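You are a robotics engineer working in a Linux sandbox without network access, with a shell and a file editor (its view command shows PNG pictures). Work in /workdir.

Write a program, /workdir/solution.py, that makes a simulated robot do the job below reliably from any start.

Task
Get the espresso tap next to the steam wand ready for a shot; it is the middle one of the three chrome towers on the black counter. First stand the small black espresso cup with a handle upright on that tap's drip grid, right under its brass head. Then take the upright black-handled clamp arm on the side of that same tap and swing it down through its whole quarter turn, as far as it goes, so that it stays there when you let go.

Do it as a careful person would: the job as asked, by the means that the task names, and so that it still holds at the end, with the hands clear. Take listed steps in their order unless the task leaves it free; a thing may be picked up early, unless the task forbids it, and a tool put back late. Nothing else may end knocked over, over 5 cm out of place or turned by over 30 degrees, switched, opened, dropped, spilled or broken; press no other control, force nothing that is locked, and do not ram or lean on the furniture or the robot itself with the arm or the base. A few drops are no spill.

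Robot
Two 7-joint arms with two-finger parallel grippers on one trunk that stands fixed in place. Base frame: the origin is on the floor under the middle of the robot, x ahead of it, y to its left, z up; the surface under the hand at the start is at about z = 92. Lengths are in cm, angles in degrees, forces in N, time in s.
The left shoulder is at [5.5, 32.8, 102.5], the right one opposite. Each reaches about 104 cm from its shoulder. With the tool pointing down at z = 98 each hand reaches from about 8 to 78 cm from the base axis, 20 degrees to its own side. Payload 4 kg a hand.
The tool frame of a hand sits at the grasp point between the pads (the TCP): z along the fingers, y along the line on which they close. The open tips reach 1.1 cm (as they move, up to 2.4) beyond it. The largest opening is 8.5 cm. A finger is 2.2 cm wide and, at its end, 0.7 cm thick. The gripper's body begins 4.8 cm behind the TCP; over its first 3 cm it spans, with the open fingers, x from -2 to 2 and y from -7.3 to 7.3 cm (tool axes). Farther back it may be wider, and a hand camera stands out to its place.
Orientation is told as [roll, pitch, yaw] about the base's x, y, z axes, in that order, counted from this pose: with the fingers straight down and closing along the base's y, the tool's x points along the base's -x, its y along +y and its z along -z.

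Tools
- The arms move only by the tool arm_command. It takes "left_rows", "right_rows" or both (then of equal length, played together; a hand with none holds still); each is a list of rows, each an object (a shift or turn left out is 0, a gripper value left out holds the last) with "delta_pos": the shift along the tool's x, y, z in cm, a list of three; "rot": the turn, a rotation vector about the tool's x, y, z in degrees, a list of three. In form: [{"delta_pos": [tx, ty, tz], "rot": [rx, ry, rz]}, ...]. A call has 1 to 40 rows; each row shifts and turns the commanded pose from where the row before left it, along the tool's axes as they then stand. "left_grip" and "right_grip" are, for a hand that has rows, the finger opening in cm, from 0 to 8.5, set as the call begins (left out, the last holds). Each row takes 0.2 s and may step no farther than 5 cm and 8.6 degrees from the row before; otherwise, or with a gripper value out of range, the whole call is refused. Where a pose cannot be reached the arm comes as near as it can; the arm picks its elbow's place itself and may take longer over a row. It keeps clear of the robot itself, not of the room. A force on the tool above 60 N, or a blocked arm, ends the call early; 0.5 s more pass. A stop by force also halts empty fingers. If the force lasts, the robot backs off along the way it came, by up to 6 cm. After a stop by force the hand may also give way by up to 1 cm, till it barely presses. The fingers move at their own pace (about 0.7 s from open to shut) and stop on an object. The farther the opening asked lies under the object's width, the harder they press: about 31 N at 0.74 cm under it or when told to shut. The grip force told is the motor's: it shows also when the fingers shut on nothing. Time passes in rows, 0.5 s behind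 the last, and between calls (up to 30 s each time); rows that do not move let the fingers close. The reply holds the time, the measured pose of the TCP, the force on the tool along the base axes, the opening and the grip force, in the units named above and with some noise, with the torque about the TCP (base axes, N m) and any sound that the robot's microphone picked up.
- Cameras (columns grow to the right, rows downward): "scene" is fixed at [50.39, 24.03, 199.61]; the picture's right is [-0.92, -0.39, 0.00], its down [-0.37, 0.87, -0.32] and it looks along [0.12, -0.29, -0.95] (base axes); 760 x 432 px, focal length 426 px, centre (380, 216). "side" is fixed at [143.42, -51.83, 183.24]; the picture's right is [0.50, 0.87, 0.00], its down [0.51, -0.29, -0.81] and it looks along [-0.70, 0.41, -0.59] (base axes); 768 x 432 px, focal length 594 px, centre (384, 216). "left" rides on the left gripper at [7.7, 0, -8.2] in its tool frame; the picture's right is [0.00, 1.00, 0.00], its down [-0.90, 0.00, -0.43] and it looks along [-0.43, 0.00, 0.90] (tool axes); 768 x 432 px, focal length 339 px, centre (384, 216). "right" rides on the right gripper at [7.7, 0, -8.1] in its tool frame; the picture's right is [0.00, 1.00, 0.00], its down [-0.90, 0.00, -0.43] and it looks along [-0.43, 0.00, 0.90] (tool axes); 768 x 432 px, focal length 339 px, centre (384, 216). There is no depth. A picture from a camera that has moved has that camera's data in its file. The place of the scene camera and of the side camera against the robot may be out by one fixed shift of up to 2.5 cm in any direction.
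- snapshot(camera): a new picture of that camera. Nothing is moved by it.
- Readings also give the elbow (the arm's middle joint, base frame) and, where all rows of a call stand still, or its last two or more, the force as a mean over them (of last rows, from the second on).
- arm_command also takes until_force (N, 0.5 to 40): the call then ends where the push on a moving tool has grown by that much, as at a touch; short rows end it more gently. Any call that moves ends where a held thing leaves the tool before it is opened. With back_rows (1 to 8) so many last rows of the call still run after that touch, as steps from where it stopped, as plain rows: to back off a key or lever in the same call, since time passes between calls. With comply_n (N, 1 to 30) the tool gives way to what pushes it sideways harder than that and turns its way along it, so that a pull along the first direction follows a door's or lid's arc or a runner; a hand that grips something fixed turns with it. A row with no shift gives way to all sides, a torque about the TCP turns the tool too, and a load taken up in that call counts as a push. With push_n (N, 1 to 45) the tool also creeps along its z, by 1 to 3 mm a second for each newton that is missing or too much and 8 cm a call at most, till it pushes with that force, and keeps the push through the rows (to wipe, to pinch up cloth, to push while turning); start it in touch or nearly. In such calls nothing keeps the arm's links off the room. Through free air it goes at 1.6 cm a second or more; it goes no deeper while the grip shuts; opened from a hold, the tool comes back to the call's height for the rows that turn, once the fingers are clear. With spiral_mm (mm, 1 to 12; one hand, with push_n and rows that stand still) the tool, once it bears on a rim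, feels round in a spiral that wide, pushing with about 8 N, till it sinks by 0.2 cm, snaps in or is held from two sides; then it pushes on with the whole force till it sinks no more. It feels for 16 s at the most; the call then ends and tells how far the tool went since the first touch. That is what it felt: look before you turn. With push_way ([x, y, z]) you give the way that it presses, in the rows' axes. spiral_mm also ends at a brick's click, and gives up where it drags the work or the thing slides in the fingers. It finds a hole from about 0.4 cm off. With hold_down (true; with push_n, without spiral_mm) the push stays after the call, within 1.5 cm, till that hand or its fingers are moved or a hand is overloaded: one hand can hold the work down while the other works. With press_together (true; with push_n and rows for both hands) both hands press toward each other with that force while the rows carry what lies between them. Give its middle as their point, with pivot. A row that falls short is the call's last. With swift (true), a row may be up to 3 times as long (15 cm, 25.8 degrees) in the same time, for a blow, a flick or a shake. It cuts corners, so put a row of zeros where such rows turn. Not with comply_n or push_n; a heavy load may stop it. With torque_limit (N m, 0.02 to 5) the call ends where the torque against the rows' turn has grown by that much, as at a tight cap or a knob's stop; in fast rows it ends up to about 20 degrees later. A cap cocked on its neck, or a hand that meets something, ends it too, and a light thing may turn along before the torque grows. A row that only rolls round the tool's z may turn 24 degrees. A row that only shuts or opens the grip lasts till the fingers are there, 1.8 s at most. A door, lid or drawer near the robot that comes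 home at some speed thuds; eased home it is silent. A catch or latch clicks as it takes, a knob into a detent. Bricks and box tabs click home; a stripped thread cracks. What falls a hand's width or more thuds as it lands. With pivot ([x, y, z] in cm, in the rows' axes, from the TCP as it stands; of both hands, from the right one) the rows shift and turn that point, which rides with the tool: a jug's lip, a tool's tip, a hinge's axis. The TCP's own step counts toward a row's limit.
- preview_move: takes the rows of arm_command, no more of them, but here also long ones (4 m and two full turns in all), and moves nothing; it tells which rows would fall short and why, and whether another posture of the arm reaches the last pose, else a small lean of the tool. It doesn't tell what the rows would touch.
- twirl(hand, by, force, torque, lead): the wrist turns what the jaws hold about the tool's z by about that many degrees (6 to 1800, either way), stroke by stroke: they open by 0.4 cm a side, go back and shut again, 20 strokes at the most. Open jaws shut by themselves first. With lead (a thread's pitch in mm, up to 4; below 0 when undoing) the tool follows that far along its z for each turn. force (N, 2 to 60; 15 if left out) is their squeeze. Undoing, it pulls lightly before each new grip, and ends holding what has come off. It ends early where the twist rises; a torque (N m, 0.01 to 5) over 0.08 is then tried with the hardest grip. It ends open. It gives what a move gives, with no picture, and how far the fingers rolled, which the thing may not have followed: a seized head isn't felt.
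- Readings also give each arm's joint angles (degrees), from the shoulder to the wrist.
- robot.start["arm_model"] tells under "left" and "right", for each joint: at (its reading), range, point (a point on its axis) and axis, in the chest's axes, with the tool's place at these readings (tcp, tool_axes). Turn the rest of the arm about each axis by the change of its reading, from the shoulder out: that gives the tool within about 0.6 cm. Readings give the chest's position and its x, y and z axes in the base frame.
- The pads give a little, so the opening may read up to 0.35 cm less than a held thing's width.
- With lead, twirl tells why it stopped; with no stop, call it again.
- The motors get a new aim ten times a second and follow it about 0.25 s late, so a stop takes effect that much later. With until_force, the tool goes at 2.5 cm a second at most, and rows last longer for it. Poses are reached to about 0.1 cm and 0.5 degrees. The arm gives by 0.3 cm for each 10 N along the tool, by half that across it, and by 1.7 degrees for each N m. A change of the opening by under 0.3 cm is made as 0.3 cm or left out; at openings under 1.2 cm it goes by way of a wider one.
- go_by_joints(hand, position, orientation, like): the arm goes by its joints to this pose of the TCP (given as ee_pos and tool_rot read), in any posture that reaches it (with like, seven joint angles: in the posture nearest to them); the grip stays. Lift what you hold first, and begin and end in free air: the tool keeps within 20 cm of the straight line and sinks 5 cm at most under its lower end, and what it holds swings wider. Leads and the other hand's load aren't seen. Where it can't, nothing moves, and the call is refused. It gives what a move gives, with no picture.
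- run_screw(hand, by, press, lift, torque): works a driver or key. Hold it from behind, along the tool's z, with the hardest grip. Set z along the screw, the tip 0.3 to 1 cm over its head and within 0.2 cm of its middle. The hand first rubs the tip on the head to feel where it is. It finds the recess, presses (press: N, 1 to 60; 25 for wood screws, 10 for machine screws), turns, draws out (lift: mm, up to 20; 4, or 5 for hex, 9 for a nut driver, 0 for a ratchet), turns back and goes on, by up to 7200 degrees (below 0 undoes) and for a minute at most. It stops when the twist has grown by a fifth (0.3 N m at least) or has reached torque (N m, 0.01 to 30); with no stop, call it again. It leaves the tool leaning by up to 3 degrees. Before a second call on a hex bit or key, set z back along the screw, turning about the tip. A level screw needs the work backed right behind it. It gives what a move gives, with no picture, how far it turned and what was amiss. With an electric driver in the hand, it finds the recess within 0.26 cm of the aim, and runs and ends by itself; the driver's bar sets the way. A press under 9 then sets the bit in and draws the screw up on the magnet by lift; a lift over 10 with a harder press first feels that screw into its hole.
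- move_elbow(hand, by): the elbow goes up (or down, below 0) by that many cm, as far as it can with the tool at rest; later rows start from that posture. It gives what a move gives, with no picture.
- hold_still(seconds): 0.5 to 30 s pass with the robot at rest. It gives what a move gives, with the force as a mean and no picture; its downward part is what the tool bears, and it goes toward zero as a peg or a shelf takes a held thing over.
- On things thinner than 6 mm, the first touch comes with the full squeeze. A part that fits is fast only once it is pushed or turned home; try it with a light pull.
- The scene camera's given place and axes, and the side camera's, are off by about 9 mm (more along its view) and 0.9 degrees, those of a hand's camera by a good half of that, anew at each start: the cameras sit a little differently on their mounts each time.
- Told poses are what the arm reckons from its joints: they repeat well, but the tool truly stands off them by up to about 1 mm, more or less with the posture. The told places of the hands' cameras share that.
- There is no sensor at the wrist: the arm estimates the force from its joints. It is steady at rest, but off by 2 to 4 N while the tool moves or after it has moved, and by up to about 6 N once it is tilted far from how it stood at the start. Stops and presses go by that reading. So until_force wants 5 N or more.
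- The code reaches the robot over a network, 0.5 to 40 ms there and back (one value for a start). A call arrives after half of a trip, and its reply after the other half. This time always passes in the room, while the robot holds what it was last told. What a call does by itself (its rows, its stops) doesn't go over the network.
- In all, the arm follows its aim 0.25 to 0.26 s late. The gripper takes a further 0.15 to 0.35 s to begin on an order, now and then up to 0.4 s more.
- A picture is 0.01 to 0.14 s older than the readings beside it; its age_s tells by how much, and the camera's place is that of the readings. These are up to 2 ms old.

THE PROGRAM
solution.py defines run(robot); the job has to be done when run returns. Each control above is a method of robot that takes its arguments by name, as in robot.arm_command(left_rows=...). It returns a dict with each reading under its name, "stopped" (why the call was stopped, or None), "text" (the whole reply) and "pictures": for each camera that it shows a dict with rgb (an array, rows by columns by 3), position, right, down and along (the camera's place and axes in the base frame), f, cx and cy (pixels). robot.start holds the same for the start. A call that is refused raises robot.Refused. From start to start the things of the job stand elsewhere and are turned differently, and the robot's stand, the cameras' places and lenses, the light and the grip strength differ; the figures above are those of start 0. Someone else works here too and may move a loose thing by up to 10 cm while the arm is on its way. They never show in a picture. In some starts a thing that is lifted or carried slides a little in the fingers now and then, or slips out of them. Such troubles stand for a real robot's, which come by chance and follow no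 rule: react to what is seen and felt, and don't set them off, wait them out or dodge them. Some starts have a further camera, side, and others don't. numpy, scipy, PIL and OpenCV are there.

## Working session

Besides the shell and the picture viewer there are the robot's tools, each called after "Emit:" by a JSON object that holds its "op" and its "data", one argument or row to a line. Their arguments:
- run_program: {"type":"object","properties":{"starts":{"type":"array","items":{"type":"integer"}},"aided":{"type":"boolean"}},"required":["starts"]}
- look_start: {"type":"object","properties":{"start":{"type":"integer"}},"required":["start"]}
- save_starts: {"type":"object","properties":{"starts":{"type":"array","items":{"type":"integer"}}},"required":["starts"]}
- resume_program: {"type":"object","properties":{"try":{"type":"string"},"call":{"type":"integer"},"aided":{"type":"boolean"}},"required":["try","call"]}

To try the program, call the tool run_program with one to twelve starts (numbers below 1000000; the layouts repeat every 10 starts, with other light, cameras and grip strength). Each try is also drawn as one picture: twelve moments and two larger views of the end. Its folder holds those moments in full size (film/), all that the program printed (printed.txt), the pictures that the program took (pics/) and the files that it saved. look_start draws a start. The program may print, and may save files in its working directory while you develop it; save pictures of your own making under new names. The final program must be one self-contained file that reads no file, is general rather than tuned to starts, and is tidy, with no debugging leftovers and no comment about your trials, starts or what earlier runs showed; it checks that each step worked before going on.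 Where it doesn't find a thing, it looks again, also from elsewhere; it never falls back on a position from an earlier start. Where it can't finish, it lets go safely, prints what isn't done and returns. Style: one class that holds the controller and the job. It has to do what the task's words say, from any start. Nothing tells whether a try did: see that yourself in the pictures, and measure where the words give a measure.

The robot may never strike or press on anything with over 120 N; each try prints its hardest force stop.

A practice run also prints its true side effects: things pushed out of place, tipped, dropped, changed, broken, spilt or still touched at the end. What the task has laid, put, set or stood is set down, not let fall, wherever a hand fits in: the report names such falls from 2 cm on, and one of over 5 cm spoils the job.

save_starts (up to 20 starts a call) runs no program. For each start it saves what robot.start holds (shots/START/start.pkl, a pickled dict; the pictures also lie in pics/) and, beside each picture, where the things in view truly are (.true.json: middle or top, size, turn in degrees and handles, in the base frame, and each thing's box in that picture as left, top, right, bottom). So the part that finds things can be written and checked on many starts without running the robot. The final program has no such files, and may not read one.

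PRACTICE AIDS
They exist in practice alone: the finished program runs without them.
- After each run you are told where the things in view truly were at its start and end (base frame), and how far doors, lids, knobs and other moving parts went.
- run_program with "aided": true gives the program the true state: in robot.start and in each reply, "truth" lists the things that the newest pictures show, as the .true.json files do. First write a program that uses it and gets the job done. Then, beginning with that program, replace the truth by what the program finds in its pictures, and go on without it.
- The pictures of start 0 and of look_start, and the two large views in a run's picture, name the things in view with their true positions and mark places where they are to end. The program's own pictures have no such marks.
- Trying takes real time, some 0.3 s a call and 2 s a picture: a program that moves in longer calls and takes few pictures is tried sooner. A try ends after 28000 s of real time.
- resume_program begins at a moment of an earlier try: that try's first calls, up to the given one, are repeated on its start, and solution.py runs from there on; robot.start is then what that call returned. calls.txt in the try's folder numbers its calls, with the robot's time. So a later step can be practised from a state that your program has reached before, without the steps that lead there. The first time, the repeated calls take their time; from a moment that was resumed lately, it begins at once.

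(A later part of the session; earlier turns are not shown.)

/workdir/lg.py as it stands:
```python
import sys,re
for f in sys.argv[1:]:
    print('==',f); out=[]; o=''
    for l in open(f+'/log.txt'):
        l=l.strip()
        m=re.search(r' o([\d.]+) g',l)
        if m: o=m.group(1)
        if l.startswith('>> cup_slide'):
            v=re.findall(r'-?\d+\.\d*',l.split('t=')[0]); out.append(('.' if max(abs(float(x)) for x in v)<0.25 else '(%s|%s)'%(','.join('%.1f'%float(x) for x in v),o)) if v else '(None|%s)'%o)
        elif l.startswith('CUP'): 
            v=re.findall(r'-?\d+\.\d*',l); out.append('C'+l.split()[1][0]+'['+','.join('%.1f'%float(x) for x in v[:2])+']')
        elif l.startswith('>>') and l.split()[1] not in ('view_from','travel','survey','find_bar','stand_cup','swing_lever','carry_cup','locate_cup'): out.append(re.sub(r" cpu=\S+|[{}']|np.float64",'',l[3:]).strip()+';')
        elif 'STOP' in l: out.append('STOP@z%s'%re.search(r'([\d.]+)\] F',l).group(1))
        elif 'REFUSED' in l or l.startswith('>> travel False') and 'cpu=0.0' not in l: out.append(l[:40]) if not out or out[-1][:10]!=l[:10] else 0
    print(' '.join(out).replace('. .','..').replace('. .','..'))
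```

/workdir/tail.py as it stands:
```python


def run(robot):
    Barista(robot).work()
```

Emit:
{"op": "run_program", "data": {
  "starts": [2,4,8,5,6],
  "aided": true
}}

```text
start 2: the program ran to its end; ended at 143 s after 106 calls; force stops 0; side effects: none; picture: runs/013_start2/film.png
truly, at the start (base frame, cm): espresso cup middle [77.7, 10.8, 95.1], turned 27.0 degrees; right espresso tap drip tray top [78.0, -23.5, 92.3], turned -90.0 degrees; right espresso tap clamp lever middle [79.6, -29.7, 119.4], turned to 0.0 degrees (shut 0.0, open 85.0); portafilter middle [40.6, 30.0, 93.6], turned -90.0 degrees; hand tamper middle [58.8, 30.5, 96.5], turned 90.0 degrees; espresso grinder hopper gate middle [59.1, 47.0, 124.0], slid to 0.0 (shut 0.0, open 3.0); knock drawer middle [48.8, 39.4, 78.2], slid to 0.0 (shut 0.0, open 31.2); right espresso tap paddle middle [74.1, -23.5, 122.1], turned to 0.0 degrees (shut 0.0, open 50.0); portafilter middle [71.8, -23.5, 106.1], turned -90.0 degrees; left espresso tap volume dial middle [72.2, 20.5, 93.9], turned to 60.0 degrees (shut 0.0, open 120.0); right espresso tap shower head middle [78.0, -23.5, 113.4], slid to 0.0 (shut 0.0, open 2.7); steam wand middle [78.0, -43.0, 120.5], slid to 0.0 (shut 0.0, open 9.8); top bar tool drawer middle [53.5, -39.0, 73.9], slid to 0.0 (shut 0.0, open 40.6)
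truly, at the end (base frame, cm): espresso cup middle [78.7, -22.8, 95.1], turned 45.0 degrees; right espresso tap drip tray top [78.0, -23.5, 92.3], turned -90.0 degrees; right espresso tap clamp lever middle [79.6, -29.7, 119.4], turned to 0.0 degrees (shut 0.0, open 85.0); portafilter middle [40.6, 30.0, 93.6], turned -90.0 degrees; portafilter middle [71.8, -23.5, 106.1], turned -90.0 degrees; steam wand middle [78.0, -43.0, 120.5], slid to 0.0 (shut 0.0, open 9.8); right espresso tap shower head middle [78.0, -23.5, 113.4], slid to 0.0 (shut 0.0, open 2.7); steam tower stop at dial middle [72.2, -55.0, 93.9], turned to 60.0 degrees (shut 0.0, open 120.0); right espresso tap paddle middle [74.1, -23.5, 122.1], turned to 0.0 degrees (shut 0.0, open 50.0); hand tamper middle [58.8, 30.5, 96.5], turned 90.0 degrees; espresso grinder hopper gate middle [59.1, 47.0, 124.0], slid to 0.0 (shut 0.0, open 3.0); milk jug middle [66.5, -67.8, 97.0], turned -140.0 degrees; right espresso tap volume dial middle [72.2, -11.5, 93.9], turned to 60.0 degrees (shut 0.0, open 120.0); top bar tool drawer middle [53.5, -39.0, 73.9], slid to 0.0 (shut 0.0, open 40.6); knock drawer middle [48.8, 39.4, 78.2], slid to 0.0 (shut 0.0, open 31.2); steam tower valve middle [91.6, -45.0, 121.0], turned to 0.0 degrees (shut 0.0, open 45.0)
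truly, parts that move: right espresso tap clamp lever turns from 0 (shut) to 85 (open) degrees: 0 at the start, 0 to 0 on the way, 0 at the end; espresso grinder hopper gate slides from 0 (shut) to 30 (open) mm: 0 at the start, 0 to 0 on the way, 0 at the end; knock drawer slides from 0 (shut) to 312 (open) mm: 0 at the start, 0 to 0 on the way, 0 at the end; right espresso tap paddle turns from 0 (shut) to 50 (open) degrees: 0 at the start, 0 to 0 on the way, 0 at the end; left espresso tap volume dial turns from 0 (shut) to 120 (open) degrees: 60 at the start, 60 to 60 on the way, 60 at the end; right espresso tap shower head slides from 0 (shut) to 27 (open) mm: 0 at the start, 0 to 0 on the way, 0 at the end; steam wand slides from 0 (shut) to 98 (open) mm: 0 at the start, 0 to 0 on the way, 0 at the end; top bar tool drawer slides from 0 (shut) to 406 (open) mm: 0 at the start, 0 to 0 on the way, 0 at the end
Not done: swinging the clamp arm down; making sure that the cup still stands there. Reason: trial ends here.

start 4: the program ran to its end; ended at 104 s after 80 calls; force stops 0; side effects: none; picture: runs/013_start4/film.png
truly, at the start (base frame, cm): espresso cup middle [63.9, 11.8, 95.1], turned 173.0 degrees; right espresso tap drip tray top [68.0, -23.5, 92.3], turned -90.0 degrees; right espresso tap clamp lever middle [69.6, -29.7, 119.4], turned to 0.0 degrees (shut 0.0, open 85.0); espresso grinder double dose key middle [40.6, 43.5, 111.5], slid to -0.0 (shut 0.0, open 0.4); espresso grinder single dose key middle [40.6, 50.5, 111.5], slid to -0.0 (shut 0.0, open 0.4); espresso grinder hopper gate middle [49.1, 47.0, 124.0], slid to 0.0 (shut 0.0, open 3.0); portafilter middle [51.5, 30.0, 93.6], turned -90.0 degrees;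 right espresso tap paddle middle [64.1, -23.5, 122.1], turned to 0.0 degrees (shut 0.0, open 50.0); portafilter middle [61.8, -23.5, 106.1], turned -90.0 degrees; right espresso tap shower head middle [68.0, -23.5, 113.4], slid to 0.0 (shut 0.0, open 2.7); steam wand middle [68.0, -43.0, 120.5], slid to 0.0 (shut 0.0, open 9.8); left espresso tap volume dial middle [62.2, 20.5, 93.9], turned to 60.0 degrees (shut 0.0, open 120.0); hand tamper middle [69.7, 30.5, 96.5], turned 90.0 degrees; left espresso tap paddle middle [64.1, 8.5, 122.1], turned to 0.0 degrees (shut 0.0, open 50.0); steam tower stop at dial middle [62.2, -55.0, 93.9], turned to 60.0 degrees (shut 0.0, open 120.0); right espresso tap volume dial middle [62.2, -11.5, 93.9], turned to 60.0 degrees (shut 0.0, open 120.0)
truly, at the end (base frame, cm): espresso cup middle [67.4, -22.5, 95.1], turned 118.0 degrees; right espresso tap drip tray top [68.0, -23.5, 92.3], turned -90.0 degrees; right espresso tap clamp lever middle [69.6, -29.7, 119.4], turned to 0.0 degrees (shut 0.0, open 85.0); right espresso tap volume dial middle [62.2, -11.5, 93.9], turned to 60.0 degrees (shut 0.0, open 120.0); espresso grinder double dose key middle [40.6, 43.5, 111.5], slid to -0.0 (shut 0.0, open 0.4); portafilter middle [61.8, -23.5, 106.1], turned -90.0 degrees; espresso grinder single dose key middle [40.6, 50.5, 111.5], slid to -0.0 (shut 0.0, open 0.4); right espresso tap shower head middle [68.0, -23.5, 113.4], slid to 0.0 (shut 0.0, open 2.7); espresso grinder hopper gate middle [49.1, 47.0, 124.0], slid to 0.0 (shut 0.0, open 3.0); right espresso tap paddle middle [64.1, -23.5, 122.1], turned to 0.0 degrees (shut 0.0, open 50.0); portafilter middle [51.5, 30.0, 93.6], turned -90.0 degrees; left espresso tap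 clamp lever middle [69.6, 2.3, 119.4], turned to 0.0 degrees (shut 0.0, open 85.0); left espresso tap shower head middle [68.0, 8.5, 113.4], slid to 0.0 (shut 0.0, open 2.7); left espresso tap paddle middle [64.1, 8.5, 122.1], turned to 0.0 degrees (shut 0.0, open 50.0); left espresso tap volume dial middle [62.2, 20.5, 93.9], turned to 60.0 degrees (shut 0.0, open 120.0); steam wand middle [68.0, -43.0, 120.5], slid to 0.0 (shut 0.0, open 9.8)
truly, parts that move: right espresso tap clamp lever turns from 0 (shut) to 85 (open) degrees: 0 at the start, 0 to 0 on the way, 0 at the end; espresso grinder double dose key slides from 0 (shut) to 4 (open) mm: -0 at the start, -0 to -0 on the way, -0 at the end; espresso grinder single dose key slides from 0 (shut) to 4 (open) mm: -0 at the start, -0 to -0 on the way, -0 at the end; espresso grinder hopper gate slides from 0 (shut) to 30 (open) mm: 0 at the start, 0 to 0 on the way, 0 at the end; right espresso tap paddle turns from 0 (shut) to 50 (open) degrees: 0 at the start, 0 to 0 on the way, 0 at the end; right espresso tap shower head slides from 0 (shut) to 27 (open) mm: 0 at the start, 0 to 0 on the way, 0 at the end; steam wand slides from 0 (shut) to 98 (open) mm: 0 at the start, 0 to 0 on the way, 0 at the end; left espresso tap volume dial turns from 0 (shut) to 120 (open) degrees: 60 at the start, 60 to 60 on the way, 60 at the end
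Not done: swinging the clamp arm down; making sure that the cup still stands there. Reason: trial ends here.

start 8: the program ran to its end; ended at 212 s after 164 calls; force stops 0; side effects: none; picture: runs/013_start8/film.png
truly, at the start (base frame, cm): espresso cup middle [73.5, 59.5, 95.1], turned -8.0 degrees; right espresso tap drip tray top [78.0, 26.5, 92.3], turned -90.0 degrees; right espresso tap clamp lever middle [79.6, 20.3, 119.4], turned to 0.0 degrees (shut 0.0, open 85.0); steam wand cloth middle [65.5, -36.6, 92.5], its own corners [[72.6, -28.8, 92.3], [72.2, -29.0, 92.9], [72.1, -44.1, 92.8], [72.4, -43.9, 92.3]], 57% lying open; portafilter middle [42.2, 80.0, 93.6], turned -90.0 degrees; milk jug middle [66.5, -17.8, 97.0], turned -140.0 degrees; espresso grinder double dose key middle [50.6, 93.5, 111.5], slid to -0.0 (shut 0.0, open 0.4)
truly, at the end (base frame, cm): espresso cup middle [79.1, 26.5, 95.1], turned 2.0 degrees; right espresso tap drip tray top [78.0, 26.5, 92.3], turned -90.0 degrees; right espresso tap clamp lever middle [79.6, 20.3, 119.4], turned to 0.0 degrees (shut 0.0, open 85.0); portafilter middle [71.8, 26.5, 106.1], turned -90.0 degrees; steam wand middle [78.0, 7.0, 120.5], slid to 0.0 (shut 0.0, open 9.8); right espresso tap shower head middle [78.0, 26.5, 113.4], slid to 0.0 (shut 0.0, open 2.7); right espresso tap paddle middle [74.1, 26.5, 122.1], turned to 0.0 degrees (shut 0.0, open 50.0); steam tower stop at dial middle [72.2, -5.0, 93.9], turned to 60.0 degrees (shut 0.0, open 120.0); right espresso tap volume dial middle [72.2, 38.5, 93.9], turned to 60.0 degrees (shut 0.0, open 120.0); milk jug middle [66.5, -17.8, 97.0], turned -140.0 degrees; top bar tool drawer middle [53.5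, 11.0, 73.9], slid to 0.0 (shut 0.0, open 40.6); steam wand cloth middle [65.5, -36.6, 92.5], its own corners [[72.6, -28.8, 92.3], [72.2, -29.0, 92.9], [72.1, -44.1, 92.8], [72.4, -43.9, 92.3]], 57% lying open; steam tower valve middle [91.6, 5.0, 121.0], turned to 0.0 degrees (shut 0.0, open 45.0)
truly, parts that move: right espresso tap clamp lever turns from 0 (shut) to 85 (open) degrees: 0 at the start, 0 to 0 on the way, 0 at the end; espresso grinder double dose key slides from 0 (shut) to 4 (open) mm: -0 at the start, -0 to -0 on the way, -0 at the end; left espresso tap paddle turns from 0 (shut) to 50 (open) degrees: 0 at the start, 0 to 0 on the way, 0 at the end; left espresso tap shower head slides from 0 (shut) to 27 (open) mm: 0 at the start, 0 to 0 on the way, 0 at the end; left espresso tap volume dial turns from 0 (shut) to 120 (open) degrees: 60 at the start, 60 to 60 on the way, 60 at the end; left espresso tap clamp lever turns from 0 (shut) to 85 (open) degrees: 0 at the start, 0 to 0 on the way, 0 at the end; right espresso tap volume dial turns from 0 (shut) to 120 (open) degrees: 60 at the start, 60 to 60 on the way, 60 at the end; espresso grinder single dose key slides from 0 (shut) to 4 (open) mm: -0 at the start, -0 to -0 on the way, -0 at the end
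Not done: swinging the clamp arm down; making sure that the cup still stands there. Reason: trial ends here.

start 5: the program ran to its end; ended at 119 s after 91 calls; force stops 0; side effects: none; picture: runs/013_start5/film.png
truly, at the start (base frame, cm): espresso cup middle [71.1, 79.2, 95.1], turned 4.0 degrees; right espresso tap drip tray top [68.0, 46.5, 92.3], turned -90.0 degrees; right espresso tap clamp lever middle [69.6, 40.3, 119.4], turned to 0.0 degrees (shut 0.0, open 85.0); steam wand cloth middle [55.5, -16.6, 92.5], its own corners [[62.6, -8.8, 92.3], [62.2, -9.0, 92.9], [62.1, -24.1, 92.8], [62.4, -23.9, 92.3]], 57% lying open
truly, at the end (base frame, cm): espresso cup middle [68.8, 45.8, 95.1], turned -41.0 degrees; right espresso tap drip tray top [68.0, 46.5, 92.3], turned -90.0 degrees; right espresso tap clamp lever middle [69.6, 40.3, 119.4], turned to 0.0 degrees (shut 0.0, open 85.0); right espresso tap volume dial middle [62.2, 58.5, 93.9], turned to 60.0 degrees (shut 0.0, open 120.0); portafilter middle [61.8, 46.5, 106.1], turned -90.0 degrees; right espresso tap shower head middle [68.0, 46.5, 113.4], slid to 0.0 (shut 0.0, open 2.7); right espresso tap paddle middle [64.1, 46.5, 122.1], turned to 0.0 degrees (shut 0.0, open 50.0); left espresso tap clamp lever middle [69.6, 72.3, 119.4], turned to 0.0 degrees (shut 0.0, open 85.0); left espresso tap shower head middle [68.0, 78.5, 113.4], slid to 0.0 (shut 0.0, open 2.7); left espresso tap paddle middle [64.1, 78.5, 122.1], turned to 0.0 degrees (shut 0.0, open 50.0); steam wand cloth middle [55.5, -16.6, 92.5], its own corners [[62.6, -8.8, 92.3], [62.2, -9.0, 92.9], [62.1, -24.1, 92.8], [62.4, -23.9, 92.3]], 57% lying open; left espresso tap volume dial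 middle [62.2, 90.5, 93.9], turned to 60.0 degrees (shut 0.0, open 120.0); steam wand middle [68.0, 27.0, 120.5], slid to 0.0 (shut 0.0, open 9.8); portafilter middle [38.7, 100.0, 93.6], turned -90.0 degrees; hand tamper middle [56.9, 100.5, 96.5], turned 90.0 degrees; top bar tool drawer middle [43.5, 31.0, 73.9], slid to 0.0 (shut 0.0, open 40.6)
truly, parts that move: right espresso tap clamp lever turns from 0 (shut) to 85 (open) degrees: 0 at the start, 0 to 0 on the way, 0 at the end; espresso grinder double dose key slides from 0 (shut) to 4 (open) mm: -0 at the start, -0 to -0 on the way, -0 at the end; espresso grinder single dose key slides from 0 (shut) to 4 (open) mm: -0 at the start, -0 to -0 on the way, -0 at the end; knock drawer slides from 0 (shut) to 312 (open) mm: 0 at the start, 0 to 0 on the way, 0 at the end; left espresso tap volume dial turns from 0 (shut) to 120 (open) degrees: 60 at the start, 60 to 60 on the way, 60 at the end; left espresso tap paddle turns from 0 (shut) to 50 (open) degrees: 0 at the start, 0 to 0 on the way, 0 at the end; left espresso tap shower head slides from 0 (shut) to 27 (open) mm: 0 at the start, 0 to 0 on the way, 0 at the end; right espresso tap volume dial turns from 0 (shut) to 120 (open) degrees: 60 at the start, 60 to 60 on the way, 60 at the end
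Not done: swinging the clamp arm down; making sure that the cup still stands there. Reason: trial ends here.

start 6: the program ran to its end; ended at 237 s after 178 calls; force stops 0; side effects: none; picture: runs/013_start6/film.png
truly, at the start (base frame, cm): espresso cup middle [67.9, 60.4, 95.1], turned 115.0 degrees; right espresso tap drip tray top [73.0, 31.5, 92.3], turned -90.0 degrees; right espresso tap clamp lever middle [74.6, 25.3, 119.4], turned to 0.0 degrees (shut 0.0, open 85.0); steam wand cloth middle [60.5, -31.6, 92.5], its own corners [[67.6, -23.8, 92.3], [67.2, -24.0, 92.9], [67.1, -39.1, 92.8], [67.4, -38.9, 92.3]], 57% lying open; milk jug middle [61.5, -12.8, 97.0], turned -140.0 degrees; espresso grinder double dose key middle [45.6, 98.5, 111.5], slid to -0.0 (shut 0.0, open 0.4); saucer middle [76.0, -21.0, 95.5], turned 101.0 degrees; saucer middle [76.0, -21.0, 94.9], turned 65.0 degrees; saucer middle [76.0, -21.0, 94.2], turned 92.0 degrees
truly, at the end (base frame, cm): espresso cup middle [73.0, 32.2, 95.1], turned 111.0 degrees; right espresso tap drip tray top [73.0, 31.5, 92.3], turned -90.0 degrees; right espresso tap clamp lever middle [74.6, 25.3, 119.4], turned to 0.0 degrees (shut 0.0, open 85.0); right espresso tap volume dial middle [67.2, 43.5, 93.9], turned to 60.0 degrees (shut 0.0, open 120.0); portafilter middle [66.8, 31.5, 106.1], turned -90.0 degrees; right espresso tap shower head middle [73.0, 31.5, 113.4], slid to 0.0 (shut 0.0, open 2.7); right espresso tap paddle middle [69.1, 31.5, 122.1], turned to 0.0 degrees (shut 0.0, open 50.0); left espresso tap clamp lever middle [74.6, 57.3, 119.4], turned to 0.0 degrees (shut 0.0, open 85.0); left espresso tap shower head middle [73.0, 63.5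, 113.4], slid to 0.0 (shut 0.0, open 2.7); left espresso tap paddle middle [69.1, 63.5, 122.1], turned to 0.0 degrees (shut 0.0, open 50.0); steam wand cloth middle [60.5, -31.6, 92.5], its own corners [[67.6, -23.8, 92.3], [67.2, -24.0, 92.9], [67.1, -39.1, 92.8], [67.4, -38.9, 92.3]], 57% lying open; left espresso tap volume dial middle [67.2, 75.5, 93.9], turned to 60.0 degrees (shut 0.0, open 120.0); milk jug middle [61.5, -12.8, 97.0], turned -140.0 degrees; steam wand middle [73.0, 12.0, 120.5], slid to 0.0 (shut 0.0, open 9.8); saucer middle [76.0, -21.0, 95.5], turned 101.0 degrees; saucer middle [76.0, -21.0, 94.9], turned 65.0 degrees
truly, parts that move: right espresso tap clamp lever turns from 0 (shut) to 85 (open) degrees: 0 at the start, 0 to 0 on the way, 0 at the end; espresso grinder double dose key slides from 0 (shut) to 4 (open) mm: -0 at the start, -0 to -0 on the way, -0 at the end; left espresso tap paddle turns from 0 (shut) to 50 (open) degrees: 0 at the start, 0 to 0 on the way, 0 at the end; left espresso tap volume dial turns from 0 (shut) to 120 (open) degrees: 60 at the start, 60 to 60 on the way, 60 at the end; left espresso tap shower head slides from 0 (shut) to 27 (open) mm: 0 at the start, 0 to 0 on the way, 0 at the end; left espresso tap clamp lever turns from 0 (shut) to 85 (open) degrees: 0 at the start, 0 to 0 on the way, 0 at the end; knock drawer slides from 0 (shut) to 312 (open) mm: 0 at the start, 0 to 0 on the way, 0 at the end; right espresso tap volume dial turns from 0 (shut) to 120 (open) degrees: 60 at the start, 60 to 60 on the way, 60 at the end
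Not done: swinging the clamp arm down; making sure that the cup still stands there. Reason: trial ends here.
```

```bash
cd /workdir && ls && python3 lg.py runs/013_start* | head -200
```

```text
bak
cal.py
calpics.pkl
cf.py
cf2.py
core.py
core_old.py
corefull.py
cov.py
dev.py
ed.py
exp1.py
exp2.py
fl.py
hg.py
hv.py
job.py
lg.py
lib.py
mk.sh
mont.py
pics
rest.py
rest_old.py
rg.py
rg2.py
runs
shots
sim.py
solution.py
start0
t1.py
t10.py
t2.py
t3.py
t4.py
t5.py
t6.py
t7.py
t8.py
t9.py
tail.py
v
wire.py
zoom.py
== runs/013_start2
CT[-1.3,33.8] CT[-1.4,33.8] CT[-1.2,34.0] CT[-1.5,33.8] plan_cup yaw: 20, hold: (20, 2.4) t=48; CT[-1.3,33.8] CT[-1.2,33.8] CT[-1.2,33.8] take_cup True t=62; ... STOP@z97.57 set_down None t=70; CT[-4.9,32.8] plan_cup yaw: 15, hold: (9, 0.6) t=74; CT[-5.0,33.0] CT[-5.0,33.0] CT[-4.8,33.0] take_cup True t=87; ........................ STOP@z96.63 set_down None t=136; CT[-0.1,-0.1]
== runs/013_start4
CT[-3.1,35.2] CT[-3.1,35.2] CT[-3.0,35.3] CT[-3.2,35.2] plan_cup yaw: 20, hold: (3, 1.4) t=48; CT[-3.2,35.2] CT[-3.1,35.2] CT[-2.9,35.2] take_cup True t=60; ..................... STOP@z97.72 set_down None t=101; CT[-0.2,0.0]
== runs/013_start5
CT[2.0,32.6] CT[2.2,32.6] CT[2.1,32.8] CT[2.0,32.6] plan_cup yaw: 20, hold: (3, 2.4) t=51; CF[2.0,32.6] take_cup False t=54; CT[2.0,32.6] plan_cup yaw: 10, hold: (9, 0.2) t=54; CT[2.0,32.6] CT[2.0,32.6] CT[2.1,32.6] take_cup True t=68; ....................... STOP@z96.74 set_down None t=112; CT[-0.1,0.0]
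== runs/013_start6
CT[-4.8,27.9] CT[-4.6,27.9] CT[-4.7,27.8] CT[-4.6,27.9] plan_cup None t=59; plan_cup yaw: -30, hold: (9, 0.2) t=59; CT[-4.8,27.9] CT[0.4,36.0] take_cup False t=74; CT[0.2,36.1] plan_cup yaw: -15, hold: (9, 0.2) t=79; CT[0.2,36.0] CT[0.3,36.1] CT[0.5,36.0] take_cup True t=93; (0.6,-0.1,-0.4|6.12) STOP@z97.42 set_down None t=99; CT[-1.6,35.9] CT[-1.6,35.9] take_cup True t=103; (0.4,-0.1,0.2|6.12) (0.4,-0.1,0.1|6.12) (1.0,-0.2,-0.9|6.12) STOP@z97.74 set_down None t=112; CT[-8.8,37.7] CT[-8.8,37.7] take_cup True t=116; (0.9,-0.1,-0.8|6.15) STOP@z97.6 set_down None t=122; CT[-12.0,38.4] CT[-11.9,38.4] take_cup True t=126; (0.0,0.1,0.3|6.12) . (0.0,0.2,0.3|6.12) . (0.0,0.1,0.3|6.12) (0.0,0.1,0.3|6.12) (0.1,0.1,0.3|6.12) (-0.0,0.1,0.4|6.12) . (0.1,0.1,0.3|6.12) ... (None|6.12) STOP@z96.76 set_down None t=156; CT[-12.2,5.3] CT[-12.2,5.3] take_cup True t=160; ..... STOP@z96.89 set_down None t=174; CT[0.8,-0.3] plan_cup yaw: -30, hold: (9, 0.2) t=178; CT[0.8,-0.3] CT[0.8,-0.2] CF[0.8,-0.2] take_cup True t=191; (0.3,-0.1,0.1|6.2) (0.3,-0.1,0.0|6.2) . (0.1,-0.1,0.3|6.12) (0.2,-0.1,0.6|6.0) (0.3,-0.1,0.5|6.0) (0.2,-0.1,0.5|6.0) (0.2,-0.1,0.4|6.0) (0.3,-0.2,0.5|6.0) (0.1,0.1,0.6|6.0) (0.2,-0.1,0.5|6.0) (0.2,-0.1,0.7|6.0) (0.3,-0.1,0.4|6.0) (None|6.0) STOP@z96.41 set_down None t=218; CT[-2.1,0.3] CT[-2.1,0.3] take_cup True t=223; . STOP@z96.76 set_down None t=230; CT[0.4,-0.4]
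== runs/013_start8
CT[-5.5,33.2] CT[-5.7,33.2] CT[-5.6,33.3] CT[-5.6,33.2] plan_cup yaw: 20, hold: (30, 1.0) t=55; CT[-5.6,33.2] CT[-5.6,33.2] CT[-5.5,33.3] take_cup True t=71; . (-0.2,-0.0,-1.2|6.13) STOP@z98.47 set_down None t=77; CT[-10.0,32.0] CT[-10.0,32.0] take_cup True t=82; ... STOP@z96.92 set_down None t=91; CT[-14.1,31.2] plan_cup yaw: 5, hold: (9, 0.2) t=94; CT[-14.4,31.1] CT[-14.4,31.1] CT[-14.2,31.2] take_cup True t=110; (0.3,0.0,-0.2|6.36) (None|6.33) STOP@z97.96 set_down None t=116; CT[-15.2,28.5] CT[-15.2,28.5] take_cup True t=121; .. (None|6.19) STOP@z97.94 set_down None t=129; CT[-15.4,20.2] CT[-15.5,20.2] take_cup True t=134; (0.0,0.1,-1.4|6.19) STOP@z97.88 set_down None t=138; CT[-15.5,17.7] CT[-15.5,17.7] take_cup True t=143; . (0.0,0.1,-1.4|6.13) STOP@z97.84 set_down None t=150; CT[-15.4,12.2] CT[-15.5,12.1] take_cup True t=154; . (None|6.05) STOP@z97.86 set_down None t=161; CT[-15.4,6.6] CT[-15.4,6.6] take_cup True t=166; (0.5,0.3,-1.4|6.13) STOP@z97.86 set_down None t=171; CT[-14.7,4.1] CT[-14.8,4.1] take_cup True t=175; ... (0.0,0.2,-0.4|6.05) (-0.0,0.2,-0.4|6.05) (-0.0,0.2,-0.4|6.05) (0.1,0.1,-0.5|6.05) (0.1,0.3,-0.6|6.05) (-0.1,0.2,-0.8|6.05) STOP@z97.81 set_down None t=194; CT[-2.7,-0.4] CT[-2.7,-0.4] take_cup True t=199; . STOP@z96.77 set_down None t=205; CT[-0.1,-0.0]
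```

```bash
cd /workdir && cat mk.sh && wc -l core.py rest.py job.py tail.py dev.py && cat core.py
```

```text
cd /workdir; cat core.py rest.py job.py > corefull.py
if [ "$1" = final ]; then cat corefull.py tail.py > solution.py; else cat corefull.py dev.py > solution.py; fi
python3 -c "import solution"
  426 core.py
  311 rest.py
  198 job.py
    4 tail.py
   48 dev.py
  987 total
"""Stand the espresso cup under the middle tap, then swing that tap's clamp arm down.

Lengths are in cm and angles in degrees. All planning is done in the bar frame: its origin
lies on the middle tap's drip grid right under the brass head, x points to the towers, z up.
"""
from itertools import product
from types import SimpleNamespace

import cv2
import numpy as np
from scipy.interpolate import CubicSpline
from scipy.optimize import least_squares
from scipy.spatial.transform import Rotation

HANDS = ("left", "right")
DOWN = np.diag([-1.0, 1.0, -1.0])  # the tool's axes at roll = pitch = yaw = 0
OPEN = 8.5
LENS = (7.7, 0.0, -8.2)  # the hand camera's place in the tool frame

# The espresso bar.
GRID_HEIGHT = 92.3
GRIDS = ((-2.0, 32.0), (-2.0, 0.0), (-2.0, -19.5))
RIB_PITCH = 13 / 12
LEVER_PIVOT = np.array([1.0, -6.2, 24.2])
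LEVER_LEAN, LEVER_TRAVEL, LEVER_HOLD = 12.0, 85.0, 7.7

# The cup, and how it is held.
CUP_RADIUS, CUP_HEIGHT, CUP_HANDLE = 3.1, 5.55, 5.5
LINING_RADIUS, LINING_HEIGHT = 2.85, 5.35
HANDLE_LINE = ((2.9, 4.37), (3.6, 4.5), (4.4, 4.4), (4.85, 3.9), (4.95, 3.3), (4.65, 2.6), (4.0, 2.0),
               (3.2, 1.65), (2.5, 1.6))  # radius and height along the middle of the handle's tube
DIRECTIONS = np.arange(0, 360, 3.0)
HOLD_DIPS = (9, 3, 20, 15, 30)
FULL_HOLDS, TIP_HOLDS = (0.2, 0.6, 1.0, 1.4), (1.9, 2.4)  # how far beyond the TCP the cup's axis lies
LIFT = 1.1


def tap_solids(y):
    return [
        (-4.6, 3.9, y + 2.2, y + 5.1, 11.7, 12.3, 0), (-4.6, 3.9, y - 5.1, y - 2.2, 11.7, 12.3, 0),  # rails
        (-2.2, 3.9, y - 5.2, y + 5.2, 11.7, 22.5, 0),  # fork
        (0, 0, y, y, 17.2, 28.5, 4.6), (0, 0, y, y, 28, 30.6, 1.3),  # head
        (-10.6, 0, y - 1.2, y + 1.2, 28.7, 31.1, 0),  # paddle
        (-0.1, 2.1, y - 7.2, y, 23.1, 25.3, 0),  # hub of the clamp arm
        (0, 16, y - 2.5, y + 2.5, 20, 27, 0), (16.5, 16.5, y, y, 0, 32, 5.5),  # tower
        (-5.8, -5.8, y + 12, y + 12, 0, 2.6, 1.6),  # dial
    ]


# Solids are (x from, x to, y from, y to, z from, z to, radius added all round in x and y).
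SOLIDS = tap_solids(0) + tap_solids(32) + [
    (1, 3, 25.8, 25.8, 24, 34, 0.9),  # the other tap's clamp arm
    (0, 0, 0, 0, 12.2, 15.4, 3.7), (-16.3, 0, -1.35, 1.35, 12.5, 15.2, 0),  # portafilter
    (0, 0, -19.5, -19.5, 9, 39.5, 1.9), (0, 16, -20.5, -19.5, 14, 32, 3.5),  # steam wand and tower
    (-5.8, -5.8, -31.5, -31.5, 0, 2.6, 1.6),  # steam dial
    (-14, -11, -46.5, -44, 0, 10, 5), (-35, 40, -90, -52, 0, 8, 0),  # jug, saucers
    (-24, 5, 51, 58, 0, 9, 0), (-50, -5, 49, 58, 0, 3, 0),  # where tamper and spare portafilter may be
    (-50, 40, 59, 200, 0, 75, 0),  # where the grinder may be
]


class Unfinished(Exception):
    """A step could not be done."""


def turn(axis, angle):
    return Rotation.from_euler(axis, angle, degrees=True).as_matrix()


def unit(vector):
    return vector / np.linalg.norm(vector, axis=-1, keepdims=True)


def heading(angle):
    angle = np.radians(angle)
    return np.stack([np.cos(angle), np.sin(angle), 0 * angle], -1)


def wrap(angle):
    return (angle + 180) % 360 - 180


def aim(yaw, dip):
    """Tool axes with the fingers pointing to yaw, dip below level, and the camera on top."""
    return turn("z", yaw) @ turn("y", dip) @ np.array([[0.0, 0, 1], [0, -1, 0], [1, 0, 0]])


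def route(poses, step=1.5, swing=3.0):
    """Places and axes of the tool in small steps along straight legs through these poses."""
    places, axes = [poses[0][0]], [poses[0][1]]
    for (p0, r0), (p1, r1) in zip(poses, poses[1:]):
        spin = Rotation.from_matrix(r0.T @ r1).as_rotvec(degrees=True)
        count = int(max(np.linalg.norm(p1 - p0) / step, np.linalg.norm(spin) / swing)) + 1
        share = np.arange(1, count + 1)[:, None] / count
        places += list(p0 + share * (p1 - p0))
        axes += list(r0 @ Rotation.from_rotvec(share * spin, degrees=True).as_matrix())
    return np.array(places), np.array(axes)


def shifted(pose, back=0.0, up=0.0):
    """The pose drawn back along its fingers and raised."""
    return pose[0] - back * pose[1][:, 2] + (0, 0, up), pose[1]


def fingertip(opening):
    """How far the tips reach beyond the TCP."""
    return 2.4 - 5.7 + np.sqrt(5.7 ** 2 - (opening / 2 - 0.55) ** 2)


def hand_balls(opening):
    """Balls (x, y, z, radius in the tool frame) that fill gripper, cameras and wrist."""
    half, tip = opening / 2, fingertip(opening)
    outer = np.linspace((half + 2.4, tip - 5), (5.3 + 0.11 * opening, -6.1 - 0.31 * opening), 5)
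    inner = np.linspace((half + 0.8, tip - 4.5), (1.3, -7.7), 4)
    balls = []
    for a, b in product((-1, 1), repeat=2):
        balls += [(0.6 * a, b * (half + 0.55), tip - z, 0.55) for z in (0.5, 1.5, 2.5, 3.5)]
        balls += [(0.75 * a, b * y, z, 0.75) for y, z in outer]
        balls += [(1.3 * a, b * y, z, 0.7) for y, z in inner]
    balls += [(0, y, z, 2.0) for y, z in ((0, -6.9), (-2, -8), (2, -8))]
    balls += [(x, y, z, 0.8) for x, y, _ in 4.5 * heading(np.arange(0, 360, 22.5)) for z in (-9, -11.5)]
    balls += [(0, 0, z, 3.85) for z in np.arange(-13, -31, -2.4)]
    balls += [(x, y, z, 0.75) for y in (-0.7, 0.7)
              for x, z in ((8.3, -9.05), (6.95, -9.65), (8.9, -10.3), (7.5, -10.9))]
    balls += [(5, 0, -11.5, 0.8)]
    balls += [(6, y, z, 1.55) for y in np.linspace(-3.1, 3.1, 5) for z in (-14.3, -15.7)]
    return np.array(balls)


def lever_axis(angle):
    """The direction from the pivot along the clamp arm when it is swung down by this angle."""
    return turn("y", LEVER_LEAN - angle)[:, 2]


def project(camera, points):
    local = (points - camera.place) @ camera.axes
    return camera.middle + camera.f * local[..., :2] / np.maximum(local[..., 2:], 1e-3)


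def sample(camera, points):
    """Brightness at points (rows by columns by 3), and whether each is in the picture."""
    pixels = (project(camera, points) - 0.5).clip(-9, 9999).astype(np.float32)
    seen = ((pixels > 0) & (pixels < np.array(camera.grey.shape[::-1]) - 1)).all(-1)
    return cv2.remap(camera.grey, pixels[..., 0], pixels[..., 1], cv2.INTER_LINEAR) * seen, seen


def sheet(middle, half, cell, height=0.0):
    """A level raster of points; rows run with x and columns with y."""
    xs, ys = (m + cell * np.arange(-round(h / cell), round(h / cell) + 1) for m, h in zip(middle, half))
    return np.stack(np.meshgrid(xs, ys, [height], indexing="ij"), -1)[:, :, 0]


def grid_pattern(points):
    """The brightness that the drip grids should have at these points."""
    shade = np.full(points.shape[:2], 55.0, np.float32)
    for x, y in GRIDS:
        u, v = abs(points[..., 0] - x), abs(points[..., 1] - y)
        slot = (u > 0.4) & (u < 7.8) & (v < 6.4) & (abs(v % RIB_PITCH - RIB_PITCH / 2) < 0.265)
        shade[(u < 8.5) & (v < 6.8) & ~slot] = 200
    return shade


def ribs(image, cell, contrast):
    """1 on bright ribs that run with x and are spaced like those of a drip grid, else 0."""
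    image = cv2.blur(image, (1, 7))
    half = round(RIB_PITCH / 2 / cell)
    beside = np.maximum(np.roll(image, half, 1), np.roll(image, -half, 1))
    return np.clip((image - beside) / (image + 20) / contrast - 0.3, 0, 1)


class Barista:
    """The controller and the job."""

    def __init__(self, robot):
        self.robot = robot
        self.readings = robot.start
        self.arms = {hand: self.read_arm(hand) for hand in HANDS}
        self.bar = np.array([0.0, 0.0, GRID_HEIGHT, 0.0])  # x, y, z and yaw in the base frame
        self.mounts = {hand: np.zeros(6) for hand in HANDS}
        self.views = []
        self.solids = np.array(SOLIDS, float)
        self.hand = None
        self.cup = None
        self.seat = None  # where the held cup's foot is in the tool frame
        self.lever_angle = 0.0

    # ---- Kinematics ----

    def read_arm(self, hand):
        model = self.readings["arm_model"][hand]
        chest, origin = np.array(self.readings["chest axes"]).T, np.array(self.readings["chest position"])
        axes = unit(np.array(model["axis"]) @ chest.T)
        return SimpleNamespace(
            at=np.array(model["at"]), limits=np.array(model["range"]).T, axes=axes,
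            cross=np.cross(np.eye(3), axes[:, None]), points=np.array(model["point"]) @ chest.T + origin,
            tcp=chest @ model["tcp"] + origin,
            tool=Rotation.from_matrix(chest @ np.array(model["tool_axes"]).T).as_matrix())

    def joints(self, hand):
        return np.array(self.readings[f"{hand}_joint angles"])

    def opening(self, hand):
        return self.readings[f"{hand}_opening"]

    def pose(self, hand):
        back = turn("z", -self.bar[3])
        return (back @ (self.readings[f"{hand}_ee_pos"] - self.bar[:3]),
                back @ turn("xyz", self.readings[f"{hand}_tool_rot"]) @ DOWN)

    def forward(self, hand, postures):
        """Tool places, tool axes, joint places and joint axes for rows of joint angles."""
        arm, count = self.arms[hand], len(postures)
        rotation = np.tile(turn("z", -self.bar[3]), (count, 1, 1))
        shift = -rotation @ self.bar[:3]
        angles = np.radians(postures - arm.at)[:, :, None, None]
        steps = np.eye(3) + np.sin(angles) * arm.cross + (1 - np.cos(angles)) * (arm.cross @ arm.cross)
        points, axes = np.empty((2, count, 7, 3))
        for i in range(7):
            points[:, i], axes[:, i] = rotation @ arm.points[i] + shift, rotation @ arm.axes[i]
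            rotation = rotation @ steps[:, i]
            shift = points[:, i] - rotation @ arm.points[i]
        return rotation @ arm.tcp + shift, rotation @ arm.tool, points, axes

    def inverse(self, hand, postures, pose, rounds, fixed=()):
        """Bring postures to a pose by the least joint motion, as the arm does; also their misses."""
        low, high = self.arms[hand].limits
        for _ in range(rounds):
            place, tool, points, axes = self.forward(hand, postures)
            miss = np.c_[pose[0] - place, 30 * Rotation.from_matrix(pose[1] @ tool.swapaxes(1, 2)).as_rotvec()]
            slopes = np.concatenate([np.cross(axes, place[:, None] - points), 30 * axes], 2)
            slopes[:, list(fixed)] = 0
            change = np.degrees(slopes @ np.linalg.solve(
                slopes.swapaxes(1, 2) @ slopes + np.eye(6), miss[..., None]))[..., 0]
            change /= np.maximum(1, abs(change).max(1, keepdims=True) / 20)
            postures = np.clip(postures + change, low + 2.5, high - 2.5)
        return postures, np.linalg.norm(miss, axis=1)

    def postures(self, hand, pose):
        """Postures with a raised elbow that reach a pose, the most natural first."""
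        wrist = shifted(pose, back=31)[0] - self.forward(hand, self.joints(hand)[None])[2][0, 1]
        if not 25.5 < np.linalg.norm(wrist) < 72:
            return np.empty((0, 7))
        base = (np.degrees(np.arctan2(wrist[1], wrist[0])) + self.bar[3]) * self.arms[hand].axes[0, 2]
        seeds = np.array([(base, 40, swivel, 100, 0, -50, 0) for swivel in (0, 20, -20, 45, -45)], float)
        found, miss = self.inverse(hand, seeds, pose, 25, fixed=[2])
        return found[miss < 0.05]

    # ---- Clearance ----

    def gap(self, middles, radii, solids=()):
        """For each row of balls, their least distance from the counter and what stands on it."""
        solids = np.vstack([self.solids, *solids])
        low, high, rounding = solids[:, 0:6:2], solids[:, 1:6:2], solids[:, 6]
        every = middles.reshape(-1, 3)
        near = ((low - 16 < every.max(0)) & (high + 16 > every.min(0))).all(1)
        out = np.maximum(low[near] - middles[..., None, :], middles[..., None, :] - high[near]).clip(0)
        flat = (np.hypot(out[..., 0], out[..., 1]) - rounding[near]).clip(0)
        distance = np.minimum(np.hypot(flat, out[..., 2]).min(-1, initial=99), middles[..., 2] + 0.3)
        return (distance - radii).min(-1)

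    def loose_solids(self, cup=True, lever=True):
        """The cup where it was last seen and the clamp arm as it now stands."""
        solids = []
        if cup and self.cup is not None and self.seat is None:
            x, y, _ = self.cup.place
            solids.append((x, x, y, y, 0, CUP_HEIGHT, CUP_HANDLE))
        if lever:
            for reach in (3, 5, 7, 9):
                x, y, z = LEVER_PIVOT + reach * lever_axis(self.lever_angle)
                solids.append((x, x, y, y, z - 1, z + 1, 1))
        return solids

    def hand_gaps(self, path, opening, solids=(), load=()):
        balls = np.vstack([hand_balls(opening), *load])
        return self.gap(path[0][:, None] + balls[:, :3] @ path[1].swapaxes(1, 2), balls[:, 3], solids)

    def arm_balls(self, hand, postures):
        """Balls along upper arm, forearm and hand."""
        place, _, points, _ = self.forward(hand, postures)
        ends = points[:, 1], points[:, 3], points[:, 5], place
        middles = [a + (b - a) * s for a, b in zip(ends, ends[1:]) for s in np.arange(1, 7) / 6]
        return np.stack(middles, 1), np.array([4.8] * 5 + [6.0] + [4.2] * 5 + [5.2] + [4.5] * 2 + [8.0] * 4)

    def arm_gaps(self, hand, postures):
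        """Least distance of the links from the room, and of the whole arm from the parked one."""
        middles, radii = self.arm_balls(hand, postures)
        other = HANDS[hand == "left"]
        theirs, their_radii = self.arm_balls(other, self.arms[other].at[None])
        between = np.linalg.norm(middles[:, :, None] - theirs[0], axis=-1) - radii[:, None] - their_radii
        return np.minimum(self.gap(middles[:, 2:12], radii[2:12]), between.min((1, 2)))

    def hidden(self, hand, place):
        """Whether part of the bar stands between a hand's camera and the rim of a cup at this place."""
        tcp, axes = self.pose(hand)
        rim = place + (0, 0, LINING_HEIGHT) + LINING_RADIUS * heading(np.arange(0, 360, 30.0))
        return self.gap(np.linspace(tcp + axes @ LENS, rim, 40).reshape(1, -1, 3), 0.1)[0] < 0

    def rehearse(self, hand, postures, path):
        """Those postures from which the arm follows a path freely."""
        starts, trail = postures, []
        for pose in zip(*path):
            if not len(starts):
                return starts
            postures, miss = self.inverse(hand, postures, pose, 3)
            good = (miss < 0.15) & (abs(postures[:, 5]) > 12) & (postures[:, 3] > 15)
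            starts, postures = starts[good], postures[good]
            trail = [earlier[good] for earlier in trail] + [postures]
        return starts[np.array([self.arm_gaps(hand, own).min() > 1.2 for own in np.stack(trail, 1)], bool)]

    # ---- Planning ----

    @staticmethod
    def cup_pose(place, yaw, dip, depth, up=0.0):
        """The tool's pose, as low as its body allows, with a cup at this place depth beyond the TCP."""
        height = max(4.4, 5.77 - 0.15 * dip)
        return shifted((np.array([place[0], place[1], height]), aim(yaw, dip)), depth, up)

    @staticmethod
    def approach(grasp):
        """The poses from free air to a grasp on the cup."""
        return [shifted(grasp, 12, 3.5), shifted(grasp, 6.5, 0.5), grasp]

    def handle_room(self, yaw, depth):
        """The room to expect between the hand and the cup's handle, by all that was seen of it."""
        odds = np.exp((self.cup.votes - self.cup.votes.max()) / 0.25)
        along, across, _ = heading(abs(wrap(DIRECTIONS - yaw))).T
        beyond = along * CUP_RADIUS - across * (fingertip(2 * CUP_RADIUS) - depth) - 0.5
        between = np.minimum(OPEN / 2 - 0.4 - across * CUP_HANDLE, 5.1 + depth + along * CUP_HANDLE)
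        return odds @ np.where(along > 0, beyond, between).clip(-1, 0.7) / odds.sum()

    def grasps(self, dip, depths):
        """Ways to take the cup from the side, as (yaw, depth), the roomiest first."""
        rated = []
        for yaw, depth in product(range(-70, 75, 5), depths):
            path = route(self.approach(self.cup_pose(self.cup.place, yaw, dip, depth)))
            gap = self.hand_gaps(path, OPEN, self.loose_solids(cup=False)).min()
            if gap > (0.42 if depth in FULL_HOLDS else 0.3):
                rated.append((min(gap, 1.0) + self.handle_room(yaw, depth) - 0.5 * depth - abs(yaw - 20) / 400,
                              yaw, depth))
        return [way[1:] for way in sorted(rated, reverse=True)]

    def carries(self, yaw, dip, depth):
        """Low paths for the held cup: out, along the front and in under the head; lastly only out."""
        place, home = self.cup.place, (0, 0)
        tcp, axes = self.cup_pose(place, yaw, dip, depth)
        handle = 3.9 * heading(DIRECTIONS[self.cup.votes.argmax()])
        load = [(*(place + part + (0, 0, 3.3) - tcp) @ axes, radius) for part, radius in ((0, 3.3), (handle, 1.6))]
        solids = self.loose_solids(cup=False)

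        def at(spot, facing, lift=LIFT):
            return self.cup_pose(spot, facing, dip, depth, lift)

        def gap(poses, opening=2 * CUP_RADIUS, held=load):
            return min(1.0, self.hand_gaps(route(poses), opening, solids, held).min())

        def way_out(spot, facing, lane, lifts, slants):
            back = max(0, spot[0] - lane)
            return max(([at(spot, facing, lift), at((spot[0] - back, spot[1] - back * slant), facing, max(lift, LIFT))]
                        for lift, slant in product(lifts, np.tan(np.radians(slants)))), key=gap)

        slants = np.array([0.7, 0.35, 1, 0])
        exits = {lane: way_out(place, yaw, lane, (LIFT, 0.6 * LIFT), [*yaw * slants, 20, 40]) for lane in (-15, -18)}
        exits = {lane: leave for lane, leave in exits.items() if gap(leave) > 0.4}
        rated = []
        for facing in (-35, 35, 45, 55) if exits and depth in FULL_HOLDS else ():
            free = gap(self.approach(at(home, facing, 0)), OPEN, ())
            if np.linalg.norm(place) < 20:
                poses = [at(place, yaw), at(home, facing)]
                rated.append((min(free, gap(poses)), abs(facing - yaw) / 400, poses))
            for lane, leave in exits.items():
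                enter = way_out(home, facing, lane, (LIFT,), facing * slants)[::-1]
                least = min(free, gap(leave), gap(enter))
                x, y, _ = (leave[1][0] + enter[0][0]) / 2
                for bend in (0, 25, -25):
                    poses = leave + [at((min(x, lane), y), (yaw + facing) / 2 + bend)] + enter
                    rated.append((least, abs(facing - yaw) / 400 + (abs(bend) - lane) / 100, poses))
        for least, _, poses in sorted(rated, key=lambda way: way[1] - way[0]):
            if least > 0.4 and (len(poses) == 2 or gap(poses[1:4]) > 0.7):
                yield poses
        for lane in (-14, place[0] - 3.5, place[0] - 2)[depth in TIP_HOLDS:] if place[0] > -10 else ():
            poses = way_out(place, yaw, lane, (LIFT, 0.6 * LIFT, 3.3), [*yaw * slants, 20, 40, -20])
            standing = np.r_[poses[1][0][:2], tcp[2]], axes
            poses.append(shifted(standing, up=LIFT))
            if min(gap(poses), gap(self.approach(standing), OPEN, ())) > 0.3:
                yield poses

    def plan_cup(self, hand):
        """A grasp from which this arm can also carry the cup, with the postures to begin in."""
        for depths, dip in product((FULL_HOLDS, TIP_HOLDS), HOLD_DIPS):
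            out_of_reach = set()
            for yaw, depth in self.grasps(dip, depths):
                if yaw in out_of_reach:
                    continue
                approach = self.approach(self.cup_pose(self.cup.place, yaw, dip, depth))
                starts = self.rehearse(hand, self.postures(hand, approach[0]), route(approach))
                if not len(starts):
                    out_of_reach.add(yaw)
                    continue
                for poses in self.carries(yaw, dip, depth):
                    retreat = self.approach(shifted(poses[-1], up=-LIFT))[::-1]
                    able = self.rehearse(hand, starts, route(approach + poses + retreat, 2.5, 5))
                    if len(able):
                        return SimpleNamespace(yaw=yaw, hold=(dip, depth), carry=poses, postures=able)
                    out_of_reach.add(yaw)
        return None

    @staticmethod
    def lever_pose(angle, yaw, dip, follow):
        """The pose that holds the clamp arm at this angle; the hand follows a share of its turn."""
        along = lever_axis(angle)
        fingers = turn("y", -follow * angle) @ aim(yaw, dip)[:, 2]
        closing = unit(np.cross(fingers, along))
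        return LEVER_PIVOT + LEVER_HOLD * along - 0.7 * fingers, np.c_[np.cross(closing, fingers), closing, fingers]

    def plan_lever(self, hand):
        """How this arm can hold the clamp arm through its swing, turning with it as far as it can."""
        solids = self.loose_solids(lever=False)
        for follow, yaw, dip in product((0.7, 0.55, 0.4, 0.2), (25, 35, 18), (40, 30, 50, 20)):
            swing = [self.lever_pose(a, yaw, dip, follow) for a in np.linspace(self.lever_angle, LEVER_TRAVEL + 5, 16)]
            come, leave = [shifted(swing[0], 9), swing[0]], [swing[-1], shifted(swing[-1], 9)]
            if min(self.hand_gaps(route(poses), opening, solids).min()
                   for poses, opening in ((come, 4.5), (swing, 1.5), (leave, 3.5))) > 0.8:
                able = self.rehearse(hand, self.postures(hand, come[0]), route(come + swing + leave, 2.5, 7))
                if len(able):
                    return SimpleNamespace(hold=(yaw, dip, follow), postures=able)
        return None
```

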